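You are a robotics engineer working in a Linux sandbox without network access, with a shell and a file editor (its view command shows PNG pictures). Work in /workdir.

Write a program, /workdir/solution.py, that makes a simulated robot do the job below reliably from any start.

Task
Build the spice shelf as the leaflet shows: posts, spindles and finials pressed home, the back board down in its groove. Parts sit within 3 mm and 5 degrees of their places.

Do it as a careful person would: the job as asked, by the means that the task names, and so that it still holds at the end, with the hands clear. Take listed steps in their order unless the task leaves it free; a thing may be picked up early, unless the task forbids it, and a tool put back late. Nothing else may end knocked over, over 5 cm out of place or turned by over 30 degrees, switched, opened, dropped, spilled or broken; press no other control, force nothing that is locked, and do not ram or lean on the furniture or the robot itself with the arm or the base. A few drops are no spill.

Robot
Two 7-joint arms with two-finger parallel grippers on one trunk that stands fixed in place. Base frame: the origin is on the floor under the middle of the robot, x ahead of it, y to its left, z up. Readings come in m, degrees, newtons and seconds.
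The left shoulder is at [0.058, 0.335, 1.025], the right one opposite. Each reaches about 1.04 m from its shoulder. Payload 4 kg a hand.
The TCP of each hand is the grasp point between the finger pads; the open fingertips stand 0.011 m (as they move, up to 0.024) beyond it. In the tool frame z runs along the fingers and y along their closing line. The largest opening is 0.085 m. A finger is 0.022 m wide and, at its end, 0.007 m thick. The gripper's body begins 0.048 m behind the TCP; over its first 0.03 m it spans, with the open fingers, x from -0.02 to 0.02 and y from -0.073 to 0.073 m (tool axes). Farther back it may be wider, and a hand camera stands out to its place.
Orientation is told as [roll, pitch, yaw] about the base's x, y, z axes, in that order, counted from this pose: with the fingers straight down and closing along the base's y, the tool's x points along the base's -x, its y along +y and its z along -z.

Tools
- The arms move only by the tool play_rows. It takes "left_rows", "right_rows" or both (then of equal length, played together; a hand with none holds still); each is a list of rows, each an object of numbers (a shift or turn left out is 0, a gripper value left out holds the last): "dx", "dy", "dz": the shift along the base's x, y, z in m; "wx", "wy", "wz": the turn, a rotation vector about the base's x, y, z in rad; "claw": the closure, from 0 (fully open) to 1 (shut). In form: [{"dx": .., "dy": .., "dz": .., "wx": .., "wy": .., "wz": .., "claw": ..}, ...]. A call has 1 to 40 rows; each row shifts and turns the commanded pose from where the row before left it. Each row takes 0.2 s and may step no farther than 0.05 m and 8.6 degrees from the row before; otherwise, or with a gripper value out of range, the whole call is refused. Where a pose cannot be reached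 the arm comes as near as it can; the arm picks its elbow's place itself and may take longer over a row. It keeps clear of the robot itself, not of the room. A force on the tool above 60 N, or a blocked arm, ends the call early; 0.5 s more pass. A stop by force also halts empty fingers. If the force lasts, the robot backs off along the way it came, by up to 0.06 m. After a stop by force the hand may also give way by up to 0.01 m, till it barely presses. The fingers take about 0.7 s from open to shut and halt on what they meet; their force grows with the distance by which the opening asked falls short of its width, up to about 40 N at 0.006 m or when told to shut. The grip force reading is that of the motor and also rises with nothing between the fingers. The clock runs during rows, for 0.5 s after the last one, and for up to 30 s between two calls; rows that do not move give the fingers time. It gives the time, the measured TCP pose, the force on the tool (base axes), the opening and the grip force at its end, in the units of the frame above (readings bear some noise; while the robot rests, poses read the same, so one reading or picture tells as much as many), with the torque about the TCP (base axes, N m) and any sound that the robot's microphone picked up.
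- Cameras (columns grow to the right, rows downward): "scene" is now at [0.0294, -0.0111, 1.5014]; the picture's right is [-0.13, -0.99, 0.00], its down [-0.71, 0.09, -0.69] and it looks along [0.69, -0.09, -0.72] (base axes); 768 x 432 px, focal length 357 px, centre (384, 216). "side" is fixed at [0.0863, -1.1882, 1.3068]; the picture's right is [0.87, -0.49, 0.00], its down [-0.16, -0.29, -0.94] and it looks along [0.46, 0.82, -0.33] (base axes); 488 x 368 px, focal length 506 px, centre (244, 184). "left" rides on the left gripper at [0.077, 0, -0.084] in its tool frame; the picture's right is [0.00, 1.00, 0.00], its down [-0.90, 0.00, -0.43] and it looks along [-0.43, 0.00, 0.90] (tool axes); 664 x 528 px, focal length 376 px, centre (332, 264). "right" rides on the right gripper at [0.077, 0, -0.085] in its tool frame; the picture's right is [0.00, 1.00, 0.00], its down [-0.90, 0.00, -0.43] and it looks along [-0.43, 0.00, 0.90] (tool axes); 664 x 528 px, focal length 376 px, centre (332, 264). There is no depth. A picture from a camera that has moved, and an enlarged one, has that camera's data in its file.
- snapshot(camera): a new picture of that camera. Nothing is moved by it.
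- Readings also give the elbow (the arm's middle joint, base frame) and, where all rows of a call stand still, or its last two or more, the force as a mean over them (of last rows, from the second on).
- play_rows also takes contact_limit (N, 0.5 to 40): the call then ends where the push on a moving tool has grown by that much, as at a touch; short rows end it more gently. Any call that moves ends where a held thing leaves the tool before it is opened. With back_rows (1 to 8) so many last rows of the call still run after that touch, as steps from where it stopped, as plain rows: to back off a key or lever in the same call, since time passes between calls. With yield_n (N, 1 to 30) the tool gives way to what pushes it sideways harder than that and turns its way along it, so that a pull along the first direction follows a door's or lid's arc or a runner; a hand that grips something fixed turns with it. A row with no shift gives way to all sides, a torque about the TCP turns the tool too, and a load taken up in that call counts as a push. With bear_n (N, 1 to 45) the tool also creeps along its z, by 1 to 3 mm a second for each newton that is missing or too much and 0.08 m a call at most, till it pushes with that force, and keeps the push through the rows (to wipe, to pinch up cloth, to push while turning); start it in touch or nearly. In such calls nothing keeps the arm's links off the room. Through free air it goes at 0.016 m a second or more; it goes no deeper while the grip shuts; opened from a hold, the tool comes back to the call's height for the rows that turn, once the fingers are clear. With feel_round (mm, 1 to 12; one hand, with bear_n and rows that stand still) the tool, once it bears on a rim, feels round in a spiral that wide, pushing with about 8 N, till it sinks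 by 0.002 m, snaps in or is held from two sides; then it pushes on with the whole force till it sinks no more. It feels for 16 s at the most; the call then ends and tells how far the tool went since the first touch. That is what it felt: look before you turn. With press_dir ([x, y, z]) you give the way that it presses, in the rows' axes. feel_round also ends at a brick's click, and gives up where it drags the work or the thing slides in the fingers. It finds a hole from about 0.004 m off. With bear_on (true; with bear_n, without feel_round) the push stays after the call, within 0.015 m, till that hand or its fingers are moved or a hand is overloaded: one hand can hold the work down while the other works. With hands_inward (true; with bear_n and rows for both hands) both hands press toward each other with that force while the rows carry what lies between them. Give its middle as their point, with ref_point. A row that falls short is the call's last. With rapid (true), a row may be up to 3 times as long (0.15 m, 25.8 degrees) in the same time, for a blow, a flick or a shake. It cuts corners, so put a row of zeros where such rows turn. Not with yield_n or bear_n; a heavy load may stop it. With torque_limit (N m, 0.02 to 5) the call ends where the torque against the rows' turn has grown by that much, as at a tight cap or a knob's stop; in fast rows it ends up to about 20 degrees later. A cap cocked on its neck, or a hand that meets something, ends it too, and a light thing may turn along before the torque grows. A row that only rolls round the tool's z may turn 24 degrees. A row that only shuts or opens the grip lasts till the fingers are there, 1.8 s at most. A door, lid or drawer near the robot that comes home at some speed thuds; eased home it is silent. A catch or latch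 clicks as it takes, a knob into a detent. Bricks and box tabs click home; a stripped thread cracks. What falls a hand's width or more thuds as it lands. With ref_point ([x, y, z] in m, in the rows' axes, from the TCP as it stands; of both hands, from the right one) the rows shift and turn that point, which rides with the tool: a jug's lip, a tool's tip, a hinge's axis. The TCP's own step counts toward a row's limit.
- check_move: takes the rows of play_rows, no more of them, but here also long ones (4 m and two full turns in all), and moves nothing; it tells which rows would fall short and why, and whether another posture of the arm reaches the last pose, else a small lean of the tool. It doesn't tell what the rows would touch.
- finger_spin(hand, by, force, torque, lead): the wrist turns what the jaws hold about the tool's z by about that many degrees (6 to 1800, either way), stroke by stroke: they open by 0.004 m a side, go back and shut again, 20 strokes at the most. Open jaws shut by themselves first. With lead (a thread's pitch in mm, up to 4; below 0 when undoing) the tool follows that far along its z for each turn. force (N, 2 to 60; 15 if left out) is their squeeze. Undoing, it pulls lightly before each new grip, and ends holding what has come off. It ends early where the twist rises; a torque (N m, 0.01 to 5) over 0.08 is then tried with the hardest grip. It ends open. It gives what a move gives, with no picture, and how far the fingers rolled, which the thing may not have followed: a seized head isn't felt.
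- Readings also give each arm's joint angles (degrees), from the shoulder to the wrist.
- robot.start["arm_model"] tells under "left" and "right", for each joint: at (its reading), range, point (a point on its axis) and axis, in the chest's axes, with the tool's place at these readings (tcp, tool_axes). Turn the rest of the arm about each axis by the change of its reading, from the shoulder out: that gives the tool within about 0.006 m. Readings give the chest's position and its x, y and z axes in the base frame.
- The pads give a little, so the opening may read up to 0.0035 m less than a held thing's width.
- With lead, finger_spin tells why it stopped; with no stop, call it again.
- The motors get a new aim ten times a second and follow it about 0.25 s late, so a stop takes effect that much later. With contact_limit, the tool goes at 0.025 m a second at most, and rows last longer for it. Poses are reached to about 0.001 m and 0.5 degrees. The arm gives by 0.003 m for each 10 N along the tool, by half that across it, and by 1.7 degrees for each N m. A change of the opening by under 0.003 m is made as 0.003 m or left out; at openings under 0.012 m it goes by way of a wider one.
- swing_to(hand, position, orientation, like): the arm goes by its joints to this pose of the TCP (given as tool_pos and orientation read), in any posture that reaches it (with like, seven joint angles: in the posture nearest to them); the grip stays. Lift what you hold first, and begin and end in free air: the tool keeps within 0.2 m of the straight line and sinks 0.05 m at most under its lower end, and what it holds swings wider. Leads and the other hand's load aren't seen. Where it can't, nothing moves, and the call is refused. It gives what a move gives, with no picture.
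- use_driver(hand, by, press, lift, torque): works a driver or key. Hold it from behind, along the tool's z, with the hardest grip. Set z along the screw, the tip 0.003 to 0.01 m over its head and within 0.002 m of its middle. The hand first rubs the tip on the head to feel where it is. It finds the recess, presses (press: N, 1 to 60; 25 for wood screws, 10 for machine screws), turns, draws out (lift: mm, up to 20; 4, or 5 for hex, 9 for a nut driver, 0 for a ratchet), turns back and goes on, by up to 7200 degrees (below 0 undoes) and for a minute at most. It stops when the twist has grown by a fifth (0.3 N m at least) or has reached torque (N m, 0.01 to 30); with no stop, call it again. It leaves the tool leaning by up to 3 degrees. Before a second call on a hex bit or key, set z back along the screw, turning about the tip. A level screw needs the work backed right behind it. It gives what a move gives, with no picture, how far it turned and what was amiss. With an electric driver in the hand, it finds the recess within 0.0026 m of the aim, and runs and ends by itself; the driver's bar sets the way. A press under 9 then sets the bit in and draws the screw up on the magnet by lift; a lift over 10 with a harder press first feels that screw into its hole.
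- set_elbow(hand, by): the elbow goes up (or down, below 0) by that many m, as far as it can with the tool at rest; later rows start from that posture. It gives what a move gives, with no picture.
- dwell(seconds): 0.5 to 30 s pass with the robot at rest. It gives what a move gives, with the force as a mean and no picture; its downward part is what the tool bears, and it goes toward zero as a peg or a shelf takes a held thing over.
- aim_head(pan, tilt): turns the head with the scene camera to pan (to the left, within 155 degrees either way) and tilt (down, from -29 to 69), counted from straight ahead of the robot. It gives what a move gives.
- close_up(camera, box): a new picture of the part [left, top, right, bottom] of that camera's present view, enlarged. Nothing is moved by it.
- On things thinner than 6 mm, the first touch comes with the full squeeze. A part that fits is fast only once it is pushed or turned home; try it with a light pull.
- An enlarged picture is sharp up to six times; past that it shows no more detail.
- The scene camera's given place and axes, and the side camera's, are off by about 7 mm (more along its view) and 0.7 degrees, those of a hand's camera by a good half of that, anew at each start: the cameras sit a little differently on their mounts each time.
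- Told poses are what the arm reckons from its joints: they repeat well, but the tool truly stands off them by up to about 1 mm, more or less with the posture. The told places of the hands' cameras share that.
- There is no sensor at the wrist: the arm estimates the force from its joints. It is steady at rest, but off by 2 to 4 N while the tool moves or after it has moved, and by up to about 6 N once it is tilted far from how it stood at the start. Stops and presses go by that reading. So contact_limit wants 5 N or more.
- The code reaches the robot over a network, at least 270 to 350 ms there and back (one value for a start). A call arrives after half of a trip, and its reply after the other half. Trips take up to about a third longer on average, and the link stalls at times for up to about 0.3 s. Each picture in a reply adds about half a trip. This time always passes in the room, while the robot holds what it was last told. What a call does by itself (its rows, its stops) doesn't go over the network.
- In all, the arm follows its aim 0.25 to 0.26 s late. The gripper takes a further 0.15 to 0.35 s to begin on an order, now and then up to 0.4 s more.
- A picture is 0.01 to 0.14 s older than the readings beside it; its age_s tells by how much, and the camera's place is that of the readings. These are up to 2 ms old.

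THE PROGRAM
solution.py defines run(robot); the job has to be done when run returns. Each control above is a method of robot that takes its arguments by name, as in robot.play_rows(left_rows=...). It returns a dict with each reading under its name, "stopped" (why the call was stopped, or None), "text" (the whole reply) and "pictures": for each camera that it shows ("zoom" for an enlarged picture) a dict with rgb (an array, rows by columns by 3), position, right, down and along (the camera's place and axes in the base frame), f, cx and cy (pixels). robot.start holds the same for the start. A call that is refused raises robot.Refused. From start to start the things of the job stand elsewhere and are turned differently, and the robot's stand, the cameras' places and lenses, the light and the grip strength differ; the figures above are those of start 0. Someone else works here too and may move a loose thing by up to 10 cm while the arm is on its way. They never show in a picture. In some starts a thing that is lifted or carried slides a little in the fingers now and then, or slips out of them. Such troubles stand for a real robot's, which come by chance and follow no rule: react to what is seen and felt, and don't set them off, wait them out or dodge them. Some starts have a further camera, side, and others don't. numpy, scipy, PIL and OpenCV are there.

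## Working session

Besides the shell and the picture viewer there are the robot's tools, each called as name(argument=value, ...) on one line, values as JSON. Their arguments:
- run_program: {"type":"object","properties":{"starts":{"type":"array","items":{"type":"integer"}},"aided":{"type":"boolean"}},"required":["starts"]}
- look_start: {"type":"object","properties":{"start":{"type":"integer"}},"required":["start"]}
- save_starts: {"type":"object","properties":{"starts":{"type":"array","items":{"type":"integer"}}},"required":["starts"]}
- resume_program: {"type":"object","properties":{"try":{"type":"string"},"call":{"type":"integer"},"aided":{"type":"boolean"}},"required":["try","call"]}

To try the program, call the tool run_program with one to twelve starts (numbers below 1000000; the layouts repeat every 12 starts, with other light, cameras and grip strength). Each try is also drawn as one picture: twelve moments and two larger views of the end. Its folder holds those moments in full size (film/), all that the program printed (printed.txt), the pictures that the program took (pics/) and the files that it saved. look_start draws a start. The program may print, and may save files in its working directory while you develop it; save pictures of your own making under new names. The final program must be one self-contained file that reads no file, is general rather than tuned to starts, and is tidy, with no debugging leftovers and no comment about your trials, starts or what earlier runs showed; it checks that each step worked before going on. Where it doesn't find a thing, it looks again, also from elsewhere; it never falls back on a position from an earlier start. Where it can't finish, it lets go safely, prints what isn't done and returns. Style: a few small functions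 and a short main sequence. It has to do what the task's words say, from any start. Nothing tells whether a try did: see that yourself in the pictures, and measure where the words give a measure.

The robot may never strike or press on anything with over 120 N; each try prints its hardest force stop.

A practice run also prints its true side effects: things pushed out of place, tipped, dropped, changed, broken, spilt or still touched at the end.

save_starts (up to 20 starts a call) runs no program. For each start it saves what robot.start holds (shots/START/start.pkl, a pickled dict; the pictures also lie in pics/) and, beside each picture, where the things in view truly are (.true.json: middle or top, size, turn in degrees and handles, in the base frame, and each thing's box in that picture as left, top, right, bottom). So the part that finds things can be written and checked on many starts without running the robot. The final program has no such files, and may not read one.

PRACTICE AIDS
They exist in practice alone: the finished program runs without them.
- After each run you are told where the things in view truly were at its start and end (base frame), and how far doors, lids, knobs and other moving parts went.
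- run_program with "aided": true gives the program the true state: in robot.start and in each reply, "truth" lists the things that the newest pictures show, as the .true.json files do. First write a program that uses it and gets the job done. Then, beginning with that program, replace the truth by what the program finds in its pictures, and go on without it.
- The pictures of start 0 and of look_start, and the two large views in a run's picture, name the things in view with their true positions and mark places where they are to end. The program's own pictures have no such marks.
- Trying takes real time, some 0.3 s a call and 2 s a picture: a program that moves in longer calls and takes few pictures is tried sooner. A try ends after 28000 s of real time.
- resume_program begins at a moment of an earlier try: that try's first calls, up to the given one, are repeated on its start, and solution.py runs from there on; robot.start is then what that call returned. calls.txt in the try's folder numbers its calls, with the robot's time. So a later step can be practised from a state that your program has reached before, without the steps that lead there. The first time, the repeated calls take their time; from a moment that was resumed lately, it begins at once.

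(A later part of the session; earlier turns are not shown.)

```bash
cd /workdir && cat src/c_parts.py src/d_arm.py
```

```text
# ---------------------------------------------------------------- the turned parts

class Kind:
    """A part's shape in its own frame. solids: convex pieces, by their corners; boxes: they take it
    in; tint: its brightness, redness and yellowness (least, most) over those of the tray."""

    def __init__(self, name, solids, boxes, tint=()):
        self.name, self.solids, self.boxes, self.tint = name, np.array(solids), np.array(boxes), np.array(tint)
        self.length, self.centre = np.ptp(self.solids, axis=(0, 1)).max(), self.solids[..., 2].mean()
        self.points = np.array([point for box in self.boxes.reshape(-1, 3, 2) for point in itertools.product(
            *(np.linspace(low, high, 2 + int((high - low) / 0.016)) for low, high in box))])

    def middle(self, pose):
        return apply(pose, Z * self.centre)


class Turned(Kind):
    """profile: (height, radius) in mm from the lower end; pin: how far that end goes into its
    hole; grips: heights at which it may be held."""

    def __init__(self, name, profile, pin, grips, tint):
        height, radius = np.array(profile).T / 1e3
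        rings = radius[:, None, None] * [heading(a) for a in range(0, 360, 15)] + height[:, None, None] * Z
        r, thin, top = radius.max(), radius[-2 if pin else -1], height[-1]
        super().__init__(name, np.concatenate([rings[:-1], rings[1:]], 1),
                         [(-r, r, -r, r, pin, min(pin + SHOULDER, top)), (-thin, thin, -thin, thin, 0, top)], tint)
        along = np.linspace(0, top, 200)
        self.centre = np.average(along, weights=np.interp(along, height, radius) ** 2)
        self.pin, self.grips, self.radius = pin, grips, r

    def standing(self, point):
        return frame(p=point - self.pin * Z)

    def lying(self, point, azimuth):
        axis = heading(azimuth)
        return frame(np.stack([-Z, np.cross(Z, axis), axis], 1), point + self.radius * Z - axis * self.centre)


POST = Turned("post", [(0, 3.3), (1.8, 4.75), (9, 4.75), (9, 10), (17, 10), (20, 8), (31.5, 9.8), (43, 8), (46, 10),
                     (54, 10), (54, 4), (73, 4), (76, 2.3)], 0.009, (0.04, 0.046, 0.032, 0.024, 0.052),
            [(-9, 9), (0.08, 0.6), (-0.25, 0.3)])
SPINDLE = Turned("spindle", [(0, 1.7), (2, 3), (9, 3), (9, 6.5), (13, 6.5), (15, 4.6), (19, 6), (25, 6.8), (34, 5.9),
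                           (45.5, 4.4), (49.5, 6.5), (54, 6.5), (54, 3), (60.5, 3), (63, 1.6)], 0.009, (0.03, 0.025),
               [(-0.8, 9), (-0.18, 0.0), (-0.23, -0.025)])
FINIAL = Turned("finial", [(0, 8), (3, 8), (4, 7.2), (8.5, 9.3), (12.5, 10), (17.5, 8.7), (22, 5)], 0.0, (0.0125,),
              [(-9, 9), (-0.2, 0.4), (0.3, 3.0)])
SPINDLE_ROW = Kind("spindles", [solid for hole in HOLES[1:-1] for solid in apply(SPINDLE.standing(hole), SPINDLE.solids)],
                   SPINDLE.boxes, SPINDLE.tint)
RAIL = Kind("rail", [corners(-0.01, 0.01, -0.176, 0.176, 0, RAIL_THICKNESS)], [(-0.01, 0.01, -0.176, 0.176, 0, RAIL_THICKNESS)])
BOARD = Kind("back board", [[(x, 0.165 * y, z) for x in (-0.004, 0.004) for y in np.linspace(-1, 1, 13)
                             for z in (0, 0.066 + 0.022 * np.cos(y * np.pi / 2))]],
             [(-0.004, 0.004, -y, y, 0, top) for y, top in ((0.165, 0.074), (0.125, 0.083), (0.07, 0.088))],
             [(-9, 9), (-0.45, -0.15), (-0.17, 0.25)])


def covered(view, solids):
    """The pixels that some convex solids cover: the window round them, and a mask of it."""
    uv = view.project(solids)
    low = np.clip(uv.min((0, 1)) - 12, 0, view.size - 2).astype(int)
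    high = np.clip(uv.max((0, 1)) + 12, low + 2, view.size).astype(int)
    fine = np.zeros(4 * (high - low)[::-1], np.uint8)
    for points in np.clip(4 * (uv - low), -3e4, 3e4).astype(np.int32):
        cv2.fillConvexPoly(fine, cv2.convexHull(points), 255)
    mask = cv2.resize(fine, tuple((high - low).tolist()), interpolation=cv2.INTER_AREA)
    return np.s_[low[1]:high[1], low[0]:high[0]], mask / np.float32(255)


def slopes(image, blur):
    """Each pixel's squared slope, and the cosine and sine of twice its direction times that."""
    image = cv2.GaussianBlur(image.astype(np.float32), (0, 0), blur)
    gx, gy = (np.atleast_3d(cv2.Sobel(image, -1, *order, scale=1 / 8)) for order in ((1, 0), (0, 1)))
    xx, yy, xy = ((a * b).sum(-1) for a, b in ((gx, gx), (gy, gy), (gx, gy)))
    return xx + yy, np.stack([xx - yy, 2 * xy], -1)


class Evidence:
    """What a picture says for and against a part at a pose: by its colour and by its outline."""

    def __init__(self, view, kind):
        self.view, self.kind = view, kind
        tint = tints(cv2.GaussianBlur(view.rgb, (0, 0), 1.0)) - view.tray_tint
        inside = np.minimum(tint - kind.tint[:, 0], kind.tint[:, 1] - tint).min(-1)
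        self.votes = np.clip(inside / 0.04, -1, 1).astype(np.float32)
        if kind is FINIAL:
            self.votes = cv2.morphologyEx(self.votes, cv2.MORPH_CLOSE, np.ones((int(view.f / 75) | 1,) * 2))
        if kind is POST:
            window, mask = covered(view, OAK)
            self.votes[window][mask > 0] = 0
        self.votes[view.hidden & ((self.votes < 0) | (kind is SPINDLE))] = 0
        weights, blur = ((0.5, 3, 3), 1.6) if kind is SPINDLE else ((1, 2, 1), 1.2)
        power, directions = slopes(tints(view.rgb) * weights, blur)
        self.edges = directions / (cv2.dilate(power, np.ones((5, 5))) + 0.015 ** 2)[..., None]

    def outline(self, pose):
        return covered(self.view, apply(pose, self.kind.solids))

    def terms(self, pose):
        """The sum of the colour votes and the length of outline that lies on edges; the most of both."""
        window, mask = self.outline(pose)
        power, directions = slopes(mask, 1.2)
        length = np.sqrt(power)
        along = (directions * self.edges[window]).sum(-1) / (length + 1e-3)
        return np.array([[(self.votes[window] * mask).sum(), along.sum()], [mask.sum(), length.sum()]])

    def score(self, pose):
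        middle = self.kind.middle(pose)
        weight = 0.012 * self.view.f / np.linalg.norm(middle - self.view.eye)
        return self.terms(pose)[0] @ (1, weight)

    def quality(self, pose):
        found, most = self.terms(pose)
        return found / (most + 1)

    def accepts(self, pose):
        colour, edge = self.quality(pose)
        print('      q', self.kind.name, mm(self.kind.middle(pose)), pose[:3, 2].round(2), round(colour, 2), round(edge, 2)) #dev
        return edge > 0.33 and colour + 3 * edge > 1.4 and self.view.shows(self.kind.middle(pose), border=15)

    def blank(self, pose):
        """Takes a part that is accounted for out of the picture."""
        window, mask = self.outline(pose)
        self.votes[window][cv2.dilate(mask, np.ones((5, 5))) > 0] = 0

    def refine(self, pose, axes=np.eye(3)):
        """Slides a part along the first two axes, and turns it about the third, till it fits best."""
        steps = np.r_[np.zeros((1, 3)), np.diag([0.002, 0.002, 0.003 / self.kind.length])]
        for size in (1, 0.3):
            fit = minimize(lambda v: -self.score(nudged(self.kind, pose, *v, axes)), np.zeros(3), method="Nelder-Mead",
                           options={"initial_simplex": steps * size, "maxfev": 45})
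            pose = nudged(self.kind, pose, *fit.x, axes)
        return pose


def nudged(kind, pose, dx, dy, spin, axes=np.eye(3)):
    return shifted(pivoted(pose, spin * axes[2], kind.middle(pose)), dx * axes[0] + dy * axes[1])


def resting(view, pixel, kind):
    """How a part stands, and how it can lie, if a pixel shows its middle."""
    ray = view.pose[:3, :3] @ np.r_[(pixel - view.centre) / view.f, 1]

    def foot(rise):
        for level in sorted(set(FLOORS[:, 4]), reverse=True):
            point = view.eye + ray * (level + rise - view.eye[2]) / ray[2] - rise * Z
            if floor_under(point) >= level:
                break
        return point

    return (kind.standing(foot(kind.centre - kind.pin)),
            [kind.lying(foot(kind.radius), azimuth) for azimuth in range(0, 360, 15)])


def detect(evidence):
    """The poses of all the parts of a kind that a picture shows."""
    view, kind, found = evidence.view, evidence.kind, []

    def consider(seeds):
        pose = max(map(evidence.refine, seeds), key=evidence.score)
        if evidence.accepts(pose):
            found.append(pose)
            evidence.blank(pose)

    for rest in SPINDLE_RESTS[view.shows(SPINDLE_RESTS)] if kind is SPINDLE else []:
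        consider([kind.standing(rest)])
    radius = view.f * kind.radius / (view.eye[2] - TRAY)
    tried = np.zeros(evidence.votes.shape, np.uint8)
    for _ in range(10):
        blobs = cv2.GaussianBlur(np.maximum(evidence.votes, 0), (0, 0), radius) * (tried == 0)
        row, column = np.unravel_index(blobs.argmax(), blobs.shape)
        if blobs[row, column] < 0.25:
            break
        cv2.circle(tried, (int(column), int(row)), int(3 * radius), 1, -1)
        standing, lying = resting(view, np.array([column, row]) + 0.5, kind)
        lying = max(lying, key=evidence.score)
        x, y, _ = kind.middle(lying)
        if (x < 0.17 or abs(y) > 0.3) and max(evidence.quality(standing)[0], evidence.quality(lying)[0]) > 0.2:
            spins = np.radians([0, 180] if kind.pin else [0, 90, 180, 270])
            consider([standing] + [nudged(kind, lying, 0, 0, spin) for spin in spins])
    return found

# ---------------------------------------------------------------- one arm

UPPER_ARM, FOREARM, WRIST_TO_TCP = 0.4208, 0.3143, 0.3095
REACH, FULL_REACH, OPEN = 0.727, 0.736, 0.085
CAMERA = frame(np.array([[0, -0.9029, -0.43], [1, 0, 0], [0, -0.43, 0.9029]]), (0.077, 0, -0.0845))
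PAD_CORNER = np.array([0.011, 0.0441, -0.0262])
TOOL_DOWN = np.diag([-1.0, 1, -1])


def wrapped(angle):
    return (angle + np.pi) % (2 * np.pi) - np.pi


def fingertip(width):
    return np.interp(width, [0, 0.02, 0.04, 0.06, OPEN], [0.024, 0.0235, 0.0218, 0.0182, 0.011])


def hand_balls(width):
    """Balls (x, y, z, radius) in the tool's frame that take in the hand; the larger ones with room to spare."""
    h, tip = width / 2, fingertip(width)
    half = [(x, y, tip, 0) for x in np.linspace(-0.011, 0.011, 4) for y in (h, h + 0.007)]
    half += [(x, h + 0.0065, tip - z, 0.0065) for x in (-0.0055, 0.0055) for z in (0.011, 0.019, 0.027, 0.035)]
    half += [(0, h + 0.014, tip - 0.05, 0.017), (0, max(0.035, h + 0.012), tip - 0.072, 0.024), (0, 0.035, -0.08, 0.024),
             (0, 0.013, -0.07, 0.022), (0.055, 0.027, -0.152, 0.028)]
    middle = [(0, 0, -0.105, 0.044), (-0.04, 0, -0.097, 0.03), (0.08, 0, -0.092, 0.03)]
    middle += [(0, 0, -z, 0.055) for z in np.arange(0.15, 0.34, 0.045)]
    return np.r_[half, np.multiply(half, (1, -1, 1, 1)), middle]


def hand_mask(view, tool, width):
    """The pixels of a hand's own picture that its fingers may cover."""
    mask, balls = np.zeros(view.rgb.shape[:2], np.uint8), hand_balls(width)
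    balls = balls[(balls[:, 2] > -0.075)]
    points = apply(tool, balls[:, :3])
    for point, uv, radius in zip(points, view.project(points), balls[:, 3]):
        size = view.f * max(radius, 0.002) / np.linalg.norm(point - view.eye)
        cv2.circle(mask, (int(uv[0]), int(uv[1])), int(1.2 * size), 1, -1)
    return mask > 0


def find_pad(view, camera, side):
    """The pixel of the corner at which an open finger's bright metal meets its dark pad."""
    ends = view.project(PAD_CORNER * (1, side, 1) + np.array([0.03 * Z, 0 * Z, -0.005 * X]), camera)
    rim = np.concatenate([np.linspace(a, b, 12)[1:-1] for a, b in zip(ends, ends[1:])])
    outward = np.repeat(unit(np.diff(ends, axis=0))[:, ::-1] * (side, -side), 10, 0)
    shifts = grid((-18, -18), (18, 18), 0, 0.3).reshape(-1, 1, 3)[..., :2]
    light = np.log(view.rgb.min(-1) + 20)
    rise = view.sample(rim + shifts + outward, light) - view.sample(rim + shifts - outward, light)
    return ends[1] + shifts[rise.reshape(-1, 2, 10).mean(2).clip(0).prod(1).argmax(), 0]


def sighting(point, R, distance):
    """The tool's pose, with axes R, in which the hand camera looks at a point from that far."""
    camera = frame(R) @ CAMERA
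    return frame(R, point - camera[:3, 3] - camera[:3, 2] * distance)


class Arm:
    """Moves one arm and takes its pictures, all in the kit's frame."""

    def __init__(self, robot, side, kit):
        self.robot, self.side, self.kit = robot, side, kit
        self.sign = 1 if side == "left" else -1
        self.reading = robot.start
        self.mount = np.eye(4)
        self.tray_tint = None
        self.heard, self.load, self.hold, self.picked = "", None, None, None
        self.base_shoulder = np.add(robot.start["chest position"], robot.start["arm_model"][side]["point"][1])
        self.base_aim = self.base_pose

    def read(self, name):
        return np.array(self.reading[f"{self.side}_{name}"])

    @property
    def base_pose(self):
        R = Rotation.from_euler("xyz", self.read("orientation"), degrees=True).as_matrix()
        return frame(R @ TOOL_DOWN, self.read("tool_pos"))

    @property
    def pose(self):
        return inverse(self.kit) @ self.base_pose

    @property
    def aim(self):
        """Where the tool would be with no load on it."""
        return inverse(self.kit) @ self.base_aim

    @property
    def shoulder(self):
        return apply(inverse(self.kit), self.base_shoulder)

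    @property
    def force(self):
        return self.read("ft_force") @ self.kit[:3, :3]

    @property
    def width(self):
        return float(self.read("grip_width"))

    @property
    def held(self):
        """The pose of the part in the fingers."""
        return self.pose @ self.hold

    @property
    def balls(self):
        """Balls that take in the hand and what it holds."""
        points = apply(self.hold, self.load.kind.points) if self.load else np.zeros((0, 3))
        return np.r_[hand_balls(self.width), np.pad(points, ((0, 0), (0, 1)))]

    @property
    def rest(self):
        """A pose beside the kit, out of the other arm's way."""
        azimuth = self.bearing(np.zeros(3)) + 25 * self.sign
        return frame(leaning(azimuth, 0), (self.shoulder + 0.38 * heading(azimuth)) * (1, 1, 0) + 0.28 * Z)

    def bearing(self, point):
        out = point - self.shoulder
        return np.degrees(np.arctan2(out[1], out[0]))

    def strain(self, poses, reach=REACH):
        """How awkward each pose is for the arm; infinite where it is out of reach."""
        x, z = poses[..., :3, 0], poses[..., :3, 2]
        wrist = poses[..., :3, 3] - WRIST_TO_TCP * z - self.shoulder
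        far = np.linalg.norm(wrist, axis=-1)
        ahead = wrist / far[..., None]
        across = unit(np.cross(Z, ahead))
        bend = np.clip((far ** 2 + FOREARM ** 2 - UPPER_ARM ** 2) / (2 * far * FOREARM), -1, 1)[..., None]
        forearm = ahead * bend - np.cross(ahead, across) * np.sqrt(1 - bend ** 2)
        pitch = (forearm * z).sum(-1)
        neutral = -across + ((across * z).sum(-1) / (1.001 + pitch))[..., None] * (forearm + z)
        roll = abs(np.degrees(np.arctan2((x * neutral).sum(-1), (poses[..., :3, 1] * neutral).sum(-1))))
        cost = (np.maximum(far - 0.69, 0) / 0.03) ** 2 + (np.maximum(0.42 - far, 0) / 0.1) ** 2 + (roll / 130) ** 4
        return np.where((far < reach) & (far > 0.3) & (pitch > -0.25) & (roll < 150), cost, np.inf)

    def within_reach(self, T):
        """The pose, drawn level toward the shoulder as far as the arm's length calls for."""
        reach = T[:3, 3] - WRIST_TO_TCP * T[:3, 2] - self.shoulder
        most = np.sqrt(max(REACH ** 2 - reach[2] ** 2, 0.01))
        return shifted(T, reach * (1, 1, 0) * min(most / np.hypot(*reach[:2]) - 1, 0))

    def roll_of(self, T):
        """The tool's lean, and its turn from the camera pointing away from the shoulder."""
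        axis = np.cross(-Z, T[:3, 2])
        lean = axis * np.arccos(np.clip(-T[2, 2], -1, 1)) / max(np.linalg.norm(axis), 1e-9)
        camera, out = turn(-lean) @ T[:3, 0], T[:3, 3] - WRIST_TO_TCP * T[:3, 2] - self.shoulder
        bearing = np.arctan2(out[1], out[0])
        return lean, bearing + wrapped(np.arctan2(camera[1], camera[0]) - bearing)

    def line(self, start, end, speed):
        """Poses 0.2 s apart from start to end; the wrist never rolls past its stop."""
        (lean0, yaw0), (lean1, yaw1) = self.roll_of(start), self.roll_of(end)
        if np.linalg.norm(rotvec(start[:3, :3].T @ end[:3, :3])) < 0.6:
            yaw1 = yaw0 + wrapped(yaw1 - yaw0)
        shift = end[:3, 3] - start[:3, 3]
        angle = np.linalg.norm(lean1 - lean0) + abs(yaw1 - yaw0)
        steps = int(np.ceil(max(np.linalg.norm(shift) / (0.2 * speed), angle / 0.14, 1e-6)))
        return [frame(turn(lean0 + s * (lean1 - lean0)) @ leaning(np.degrees(yaw0 + s * (yaw1 - yaw0)), 0),
                      start[:3, 3] + s * shift) for s in np.arange(1, steps + 1) / steps]

    def call(self, rows, **options):
        self.reading = self.robot.play_rows(**{f"{self.side}_rows": rows}, **options)
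        self.heard += self.reading["text"]
        if self.load and (self.width < 0.004 or "left the tool" in self.reading["text"]):
            show(self, '    play DROPPED') #dev
            self.load, self.base_aim = None, self.base_pose
            raise Dropped("a part slipped out of the fingers")

    def play(self, poses, loaded=False, **options):
        """Follows the poses; False if the robot stopped on the way. Unless the tool ends loaded,
        the next move is reckoned from where it came to rest."""
        for first in range(0, len(poses), 40):
            path = [self.base_aim] + [self.kit @ T for T in poses[first:first + 40]]
            steps = (np.r_[b[:3, 3] - a[:3, 3], rotvec(b[:3, :3] @ a[:3, :3].T)] for a, b in zip(path, path[1:]))
            self.call([dict(zip(("dx", "dy", "dz", "wx", "wy", "wz"), step.tolist())) for step in steps], **options)
            self.base_aim = path[-1]
            if self.reading["stopped"]:
                break
        show(self, '    play') #dev
        if self.reading["stopped"] or not loaded:
            self.base_aim = self.base_pose
        return not self.reading["stopped"]

    def move(self, *targets, speed=0.15, **options):
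        poses = [self.aim]
        for target in targets:
            poses += self.line(poses[-1], target, speed)
        return self.play(poses[1:] + poses[-1:] * 2, **options)

    def probe(self, shift, force):
        """Goes straight on till the push has grown by a force; True if it came to that."""
        start, along = self.aim, unit(shift)
        if self.move(shifted(start, shift), loaded=True, contact_limit=force):
            return False
        self.base_aim = self.kit @ shifted(start, along * ((self.pose - start)[:3, 3] @ along))
        return True

    def feel(self, force, radius):
        """Bears down and feels round for a hole; True if it found one."""
        self.call([{}] * 10, bear_n=force, feel_round=radius, press_dir=[0, 0, -1])
        self.base_aim = self.base_pose
        show(self, '    feel') #dev
        return "it sank" in self.reading["text"] or "snap" in self.reading["text"]

    def push(self, force, floor):
        """Presses down bit by bit, giving way to side loads, till a snap is heard, or the push has
        grown by a force, or the tool is down at a height; then eases off. True if it snapped."""
        free = self.force
        for _ in range(20):
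            load = self.force - free
            print('      push', load.round(1), mm(self.pose[:3, 3] - (0, 0, floor)), mm(self.aim[:3, 3] - self.pose[:3, 3])) #dev
            if "snap" in self.heard or load[2] > force or self.pose[2, 3] < floor:
                break
            self.play([shifted(self.aim, 0.0003 * load * (1, 1, 0) - 0.003 * Z)] * 3, loaded=True)
        self.play([self.pose] * 3)
        return "snap" in self.heard

    def pull(self, shift, force):
        """Draws the load upward bit by bit, on a straight line however the arm gives; False if it sticks."""
        start, free = self.pose[:3, 3], self.force
        for _ in range(20):
            done = (self.pose[2, 3] - start[2]) / shift[2]
            astray = self.pose[:3, 3] - start - done * shift
            print('      pull', (self.force - free).round(1), round(done, 2), mm(astray), mm(self.aim[:3, 3] - self.pose[:3, 3]), round(self.width * 1e3, 1), self.read('joint angles')[3]) #dev
            if done >= 1 or (free - self.force)[2] > force:
                break
            self.play([shifted(self.aim, 0.004 * unit(shift) - astray)] * 3, loaded=True)
        self.play([self.pose] * 3)
        return done >= 1

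    def grip(self, width):
        self.call([{"claw": float(np.clip(1 - width / OPEN, 0, 1))}])
        show(self, '    grip') #dev

    def swing(self, target):
        """Goes to a pose in free air by the joints, and ends with the elbow up."""
        T = self.kit @ target
        out = T[:3, 3] - self.base_shoulder
        like = [-self.sign * float(np.degrees(np.arctan2(out[1], out[0]))), 20, 0, 85, 0, 75, 0]
        angles = Rotation.from_matrix(T[:3, :3] @ TOOL_DOWN).as_euler("xyz", degrees=True)
        self.reading = self.robot.swing_to(hand=self.side, position=T[:3, 3].tolist(),
                                           orientation=angles.tolist(), like=like)
        self.base_aim = self.base_pose
        show(self, '    swing') #dev

    def look(self, at=None, zoom=2.0):
        """A picture of the hand camera, enlarged round a point if one is given."""
        if at is None:
            reply = self.robot.snapshot(camera=self.side)
            view = View(reply["pictures"][self.side])
        else:
            lens = self.robot.start["pictures"][self.side]
            q = apply(inverse(self.pose @ CAMERA @ self.mount), at)
            size = np.array(lens["rgb"].shape[1::-1])
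            half = size / (2 * zoom)
            middle = np.clip((lens["cx"], lens["cy"]) + lens["f"] * q[:2] / q[2], half, size - half)
            reply = self.robot.close_up(camera=self.side, box=np.r_[middle - half, middle + half].tolist())
            view = View(reply["pictures"]["zoom"])
        view.told[:3, 3] = self.read("tool_pos") + view.told[:3, :3] @ CAMERA[:3, :3].T @ CAMERA[:3, 3]
        view.pose = inverse(self.kit) @ view.told @ self.mount
        view.hidden, view.tray_tint = hand_mask(view, self.pose, self.width), self.tray_tint
        record(self, view, reply) #dev
        return view

    def adjust(self, sightings, pads=()):
        """Fits the kit's pose and the camera's mount to the holes and the pads that some pictures show.
        Gives the misfit that is left."""
        def poses(v):
            return self.kit @ frame(turn(v[3] * Z), v[:3]), frame(turn(v[7:]), v[4:7])

        def misses(v):
            kit, mount = poses(v)
            pixels = [view.project(holes, inverse(kit) @ view.told @ mount) - uv for view, holes, uv in sightings]
            pixels += [2 * (view.project([corner], CAMERA @ mount) - uv) for view, corner, uv in pads]
            return np.r_[np.concatenate(pixels).ravel() / 0.4, v[4:7] / 0.004, v[7:] / 0.005]

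        fit = least_squares(misses, np.zeros(10), x_scale=1e-3, loss="soft_l1")
        self.kit, self.mount = poses(fit.x)
        print('  adjust', [len(s[1]) for s in sightings], self.kit[:3, 3], np.degrees(rotvec(self.kit[:3, :3]))[2].round(2), mm(self.mount[:3, 3]), np.percentile(abs(fit.fun), 80).round(2), 'CAL' if pads else '') #dev
        return np.percentile(abs(fit.fun), 80)
```

```bash
cd /workdir && cat src/e_plan.py src/f_bench.py
```

```text
# ---------------------------------------------------------------- room, holds and ways

class Part:
    def __init__(self, kind, pose):
        self.kind, self.pose, self.built = kind, pose, False

    @property
    def middle(self):
        return self.kind.middle(self.pose)


def room(poses, balls, parts):
    """For each pose, how near the balls that it carries come to the parts and the fixtures."""
    points = (balls[:, :3] @ poses[:, :3, :3].transpose(0, 2, 1) + poses[:, None, :3, 3]).astype(np.float32)
    least = np.full(len(poses), 0.05)
    for pose, boxes in [(np.eye(4), np.insert(FIXTURES, 4, -0.3, axis=1))] + [(p.pose, p.kind.boxes) for p in parts]:
        local = np.moveaxis(apply(inverse(pose).astype(np.float32), points), -1, 0)
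        for box in boxes.astype(np.float32).reshape(-1, 3, 2):
            out = [np.maximum(low - axis, axis - high) for axis, (low, high) in zip(local, box)]
            distance = np.sqrt(sum(np.maximum(o, 0) ** 2 for o in out)) + np.minimum(np.max(out, 0), 0)
            least = np.minimum(least, (distance - balls[:, 3]).min(1))
    return least


class Holds:
    """Ways to hold a part: the tool's poses in the part's frame with a cost for each, the width
    of the grip and the opening before it. spins are the turns that leave the part as it was."""

    def __init__(self, rated, width, opening, spins=(0,), reach=REACH, lift=0.05):
        self.poses, self.costs = np.array([pose for pose, _ in rated]), np.array([cost for _, cost in rated])
        self.width, self.opening, self.reach, self.lift = width, opening, reach, lift
        self.spins = np.array([frame(turn(spin * Z)) for spin in np.radians(spins)])


def pinch(point, along, closing, width, aside, inset):
    """The tool's pose that has a point on its pads, aside of their middle and inset from their tips."""
    R = np.stack([np.cross(closing, along), closing, along], 1)
    return frame(R, point - R @ (aside, 0, fingertip(width) - inset))


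PAD_SPOTS = [(0, 0.012), (0, 0.008), (0, 0.005), (0.003, 0.008), (-0.003, 0.008),
             (0.005, 0.0055), (-0.005, 0.0055), (0.007, 0.0035), (-0.007, 0.0035)]


def side_holds(kind):
    width, rated = 2 * kind.radius, []
    for angle, flip, (rank, grip), (aside, inset) in itertools.product(
            np.radians(np.arange(0, 151, 10)), (1, -1), enumerate(kind.grips), PAD_SPOTS):
        along = -np.sin(angle) * X - np.cos(angle) * Z
        rated.append((pinch(grip * Z, along, flip * Y, width, aside, inset), 0.3 * rank + (0.006 / inset) ** 2))
    return Holds(rated, width, width + 0.011, range(0, 360, 10))


def end_holds(kind):
    rated = [(pinch(kind.length / 2 * Z, X, flip * Z, kind.length, aside, inset), 1.5 + (0.006 / inset) ** 2)
             for flip in (1, -1) for aside, inset in PAD_SPOTS]
    return Holds(rated, kind.length, min(kind.length + 0.012, OPEN), range(0, 360, 10))


def top_holds(kind):
    """The shut fingers' ends on the top of a part."""
    rated = [(pinch(kind.length * Z, -np.sin(angle) * X - np.cos(angle) * Z, Y, 0, 0, 0), (angle / 0.1) ** 2)
             for angle in np.radians([0, 5, 10, 15])]
    return Holds(rated, 0, 0, range(0, 360, 10))


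def strip_grips(points, width, inset):
    """Grips across the rail or the back board, with the hand leaning along it."""
    return [(pinch(point, np.sin(angle) * Y - np.cos(angle) * Z, flip * X, width, 0, inset), (point[1] / 0.02) ** 2)
            for point in points for angle in np.radians(np.arange(-50, 51, 5)) for flip in (1, -1)]


RAIL_HOLDS = Holds(strip_grips([RAIL_THICKNESS / 2 * Z], 0.02, 0.009), 0.02, 0.034)
BOARD_HOLDS = Holds(strip_grips([np.array([0, y, 0.079]) for y in np.linspace(-0.04, 0.04, 9)], 0.008, 0.013),
                    0.008, 0.036, reach=FULL_REACH, lift=0)


def best_spins(arm, pose, holds, parts, wanted=True):
    """For each hold on a part at a pose, the cost of the easiest pose of the tool, and that pose."""
    tools = pose @ holds.spins[None] @ holds.poses[:, None]
    down, slant = -tools[..., 2, 2], abs(tools[..., 2, 1])
    costs = np.full(down.shape, np.inf)
    open_to = (down > 0.45) & (slant < 0.27) & np.reshape(wanted, (-1, 1))
    raised = tools[open_to] + np.pad(holds.lift * Z[:, None], ((0, 1), (3, 0)))
    costs[open_to] = np.maximum(arm.strain(tools[open_to], holds.reach), arm.strain(raised, holds.reach))
    costs += 1.5 * (1 - down) + (slant / 0.2) ** 2
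    open_to = np.isfinite(costs)
    if open_to.any():
        closed = hand_balls(holds.width)
        gap = room(tools[open_to], np.r_[hand_balls(holds.opening), closed[closed[:, 3] == 0]], parts)
        costs[open_to] += np.where(gap > 0.001, 0.0015 / np.maximum(gap, 0.001), np.inf)
    return costs.min(1), tools[np.arange(len(tools)), costs.argmin(1)]


class Plan:
    """The cheapest way for an arm to take a part to one of some goals; each goal has a cost of its own."""

    def __init__(self, arm, part, holds, goals, others):
        self.arm, self.part, self.holds, self.start, self.cost = arm, part, holds, part.pose, np.inf
        picking, picks = best_spins(arm, part.pose, holds, others)
        for goal, extra in goals if np.isfinite(picking).any() else []:
            placing, places = best_spins(arm, goal, holds, others, np.isfinite(picking))
            costs = holds.costs + picking + placing + extra
            if costs.min() < self.cost:
                self.cost, self.goal = costs.min(), goal
                self.pick, self.place = picks[costs.argmin()], places[costs.argmin()]

    def placing(self):
        """The tool's pose that has the held part at its goal."""
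        spun = self.place @ inverse(self.pick) @ self.start
        return frame(spun[:3, :3], self.goal[:3, 3]) @ inverse(self.arm.hold)


def cheapest(plans):
    plan = min(plans, key=lambda plan: plan.cost, default=None)
    return plan if plan and np.isfinite(plan.cost) else None


def way(arm, target, parts):
    """The lowest way to a target that keeps clear of things: straight up, across, straight down."""
    start, balls = arm.pose, arm.balls
    for height in np.arange(min(start[2, 3], target[2, 3]), 0.35, 0.01):
        up, over = (shifted(T, Z * max(height - T[2, 3], 0)) for T in (start, target))
        if room(np.array([arm.within_reach(T) for T in [up] + arm.line(up, over, 0.05)]), balls, parts).min() > 0.012:
            break
    return [arm.within_reach(T) for T in arm.line(start, up, 0.1) + arm.line(up, over, 0.18) + arm.line(over, target, 0.1)]

# ---------------------------------------------------------------- the bench

LOOKOUTS = [np.array([x, y, TRAY]) for x, y in ((-0.01, -0.3), (-0.19, -0.2), (-0.19, 0.1), (-0.01, 0), (-0.01, 0.3),
                                                  (-0.19, 0.38), (-0.12, -0.48), (0.1, -0.2), (0.1, 0.2))]


class Bench:
    """The arms, and what is known of the parts."""

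    def __init__(self, robot):
        kit = find_kit(robot)
        self.arms, self.busy = [Arm(robot, side, kit) for side in ("left", "right")], None
        self.rail, self.board = Part(RAIL, frame(p=RAIL_REST)), Part(BOARD, frame(p=BOARD_REST))
        self.parts = [self.rail, self.board] + [Part(SPINDLE, SPINDLE.standing(p)) for p in SPINDLE_RESTS]

    def prepare(self):
        for arm in self.arms:
            arm.swing(arm.rest)
        self.arms = [arm for arm in self.arms if np.linalg.norm(arm.shoulder[:2]) < 0.88]
        for arm in self.arms:
            self.use(arm)
            if not any(self.calibrate(arm, y) for y in (0.03, 0.07, -0.01)):
                raise Unfinished("the shelf's holes can't be made out")
        for kind in (POST, FINIAL):
            self.search(kind, LOOKOUTS[0], 2)
        for p in self.parts[9:]: print('FOUND', p.kind.name, mm(p.kind.middle(p.pose)), p.pose[:3,2].round(2)) #dev

    def others(self, part):
        return [other for other in self.parts if other is not part]

    def loose(self, kind):
        return [part for part in self.parts if part.kind is kind and not part.built]

    def use(self, arm):
        """Sends the other arm aside."""
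        if self.busy not in (None, arm):
            self.travel(self.busy, self.busy.rest)
        self.busy = arm

    def travel(self, arm, target):
        for _ in range(2):
            poses = way(arm, target, self.others(arm.load))
            if arm.play(poses + poses[-1:] * 2):
                return
            arm.move(arm.within_reach(shifted(arm.pose, 0.05 * Z)), speed=0.05)
        raise Unfinished("something is in the arm's way")

    def viewpoint(self, arm, point, distance):
        """The cost and the pose of the best look straight down on a point."""
        poses = np.array([sighting(point, leaning(arm.bearing(point) + swing, tilt), distance)
                          for tilt in (25, 32, 40, 48) for swing in (0, -30, 30, -60, 60)])
        costs = arm.strain(poses) + 0.1 * np.arange(len(poses))
        costs[room(poses, hand_balls(OPEN), self.parts) < 0.012] = np.inf
        return costs.min(), poses[costs.argmin()]

    def look_down(self, point, distance=0.3):
        """A picture from over a point, or None if neither hand gets there."""
        costs = [self.viewpoint(arm, point, distance)[0] + 1.5 * (arm is not self.busy)
                 + 3 * np.linalg.norm(point - arm.shoulder) for arm in self.arms]
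        if not np.isfinite(min(costs)):
            return None
        arm = self.arms[int(np.argmin(costs))]
        self.use(arm)
        self.travel(arm, self.viewpoint(arm, point, distance)[1])
        if arm.width < 0.08:
            arm.grip(OPEN)
        return arm.look()

    def calibrate(self, arm, aside):
        """Finds the kit and the camera's mount exactly, from the shelf's holes seen from three sides."""
        point, sightings, arm.mount = np.array([-0.045, aside * arm.sign, 0]), [], np.eye(4)
        for swing, tilt, distance in ((0, 22, 0.27), (75, 25, 0.21), (-75, 25, 0.21)):
            self.travel(arm, sighting(point, leaning(arm.bearing(point) + swing, tilt), distance))
            view = arm.look()
            if not sightings:
                arm.kit = arm.kit @ match_holes(view)
                view.pose = inverse(arm.kit) @ view.told
                tray = grid((-0.095, -0.15), (-0.07, 0.15), TRAY, 0.003)
                arm.tray_tint = np.median(view.sample(view.project(tray), tints(view.rgb))[view.shows(tray)], 0)
            sightings.append((view, *find_holes(view, HOLES, HOLE_RADII, 0.014)))
            if len(sightings[-1][1]) < 3:
                return False
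            arm.adjust(sightings)
        pads = [(view, PAD_CORNER * (1, side, 1),
                 np.median([find_pad(each, CAMERA @ arm.mount, side) for each, _, _ in sightings], 0)) for side in (1, -1)]
        miss = arm.adjust(sightings, pads)
        for other in self.arms[self.arms.index(arm) + 1:]:
            other.kit = arm.kit
        return miss < 2.5

    def follow(self, motion, view):
        """Takes account of the kit having slid on the table."""
        motion = frame(turn(rotvec(motion[:3, :3]) * Z), motion[:3, 3] * (1, 1, 0))
        print('  follow', mm(motion[:2, 3]), np.degrees(rotvec(motion[:3, :3]))[2].round(2)) #dev
        view.pose = inverse(motion) @ view.pose
        for arm in self.arms:
            arm.kit = arm.kit @ motion

    def register(self, view):
        """Follows the kit by the open holes of the shelf, or by those of the rail once that is on."""
        holes, radii = (apply(self.rail.pose, RAIL_HOLES), RAIL_RADII) if self.rail.built else (HOLES, HOLE_RADII)
        filled = [part.pose[1, 3] for part in self.parts if part.built and (part.kind is POST or not self.rail.built)]
        free = np.array([all(abs(y - other) > 0.01 for other in filled) for y in HOLE_Y])
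        holes, pixels = find_holes(view, holes[free], radii[free], 0.01)
        print('  holes', len(holes)) #dev
        if len(holes):
            self.follow(fit_holes(view, holes, pixels, [0.003, 0.003, 0.0007, 0, 0, 0.003]), view)
        return len(holes)

    def evidence(self, view, kind, sought=None):
        evidence = Evidence(view, kind)
        for part in self.others(sought):
            if part.kind is kind:
                evidence.blank(part.pose)
        return evidence

    def note(self, kind, pose):
        """Enters a part that has been seen, in place of any that it overlaps."""
        seen = Part(kind, pose)
        same = [part for part in self.parts if part.kind is kind and np.linalg.norm(part.middle - seen.middle) < 2 * kind.radius]
        if not any(part.built for part in same):
            self.parts = [part for part in self.parts if part not in same] + [seen]

    def search(self, kind, near, count=1):
        """Looks over the bench, beginning near a point, till it knows of so many loose parts of a kind."""
        rest = [point for point in LOOKOUTS if np.linalg.norm(point - near) > 0.05]
        for point in [near] + sorted(rest, key=lambda point: np.linalg.norm(point - near)):
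            if len(self.loose(kind)) >= count:
                break
            if view := self.look_down(point):
                for each in {kind, FINIAL, POST}:
                    for pose in detect(self.evidence(view, each)):
                        self.note(each, pose)
        return len(self.loose(kind)) >= count

    def locate(self, part, view):
        """Updates a part's pose from a picture, or forgets a part that isn't there."""
        evidence = self.evidence(view, part.kind, part)
        if evidence.accepts(pose := evidence.refine(part.pose)):
            part.pose = pose
            return True
        self.parts.remove(part)
        for pose in detect(evidence):
            self.note(part.kind, pose)
        return False

    def staging(self, part, seat):
        """Free places on the tray where a part can be laid, each with the cost of building it in from there."""
        kind, others = part.kind, self.others(part)
        spots = np.array([frame(p=p) for p in grid((-0.1, -0.37), (0.11, 0.38), TRAY + 0.045, 0.01).reshape(-1, 3)])
        ring = np.array([np.r_[r * heading(a) - 0.039 * Z, 0] for a in range(0, 360, 15) for r in (0.01, 0.02, 0.03, 0.04)])
        free = spots[room(spots, ring, others) > 0.0055][:, :3, 3] - 0.045 * Z
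        goals = []
        for arm in self.arms:
            spot = min(free, key=lambda p: abs(np.linalg.norm(p - arm.shoulder) - 0.65) + 0.3 * abs(p[1] - part.pose[1, 3]))
            for swing in range(-90, 91, 30):
                pose = kind.lying(spot, arm.bearing(spot) + 180 + swing)
                goals.append((pose, Plan(arm, Part(kind, pose), side_holds(kind), [(seat, 0)], others).cost))
        return [goal for goal in goals if np.isfinite(goal[1])]

    def direct(self, parts, holds, seat):
        return cheapest(Plan(arm, part, holds, [(seat, 0.5 * (arm is not self.busy))], self.others(part))
                        for arm in self.arms for part in parts)

    def plan(self, kind, seat):
        """How to build in one of the loose parts, or else how to lay one so that this can be done."""
        parts = sorted(self.loose(kind), key=lambda part: abs(part.pose[1, 3] - seat[1, 3]))[:2]
        plan = self.direct(parts, side_holds(kind), seat)
        if plan is None or plan.cost > 8:
            plans = [plan] if plan else []
            for part in parts:
                goals = [(pose, cost + 1) for pose, cost in self.staging(part, seat)]
                plans += [Plan(arm, part, holds, goals, self.others(part))
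                          for arm in self.arms for holds in (side_holds(kind), end_holds(kind))]
            plan = cheapest(plans)
        if plan is None:
            raise Unfinished(f"no {kind.name} can be gripped")
        return plan

    def approach(self, plan):
        """Brings the hand over a part and gives a picture from there."""
        showplan(plan) #dev
        self.use(plan.arm)
        plan.arm.grip(plan.holds.opening)
        self.travel(plan.arm, shifted(plan.pick, 0.05 * Z))
        return plan.arm.look()
```

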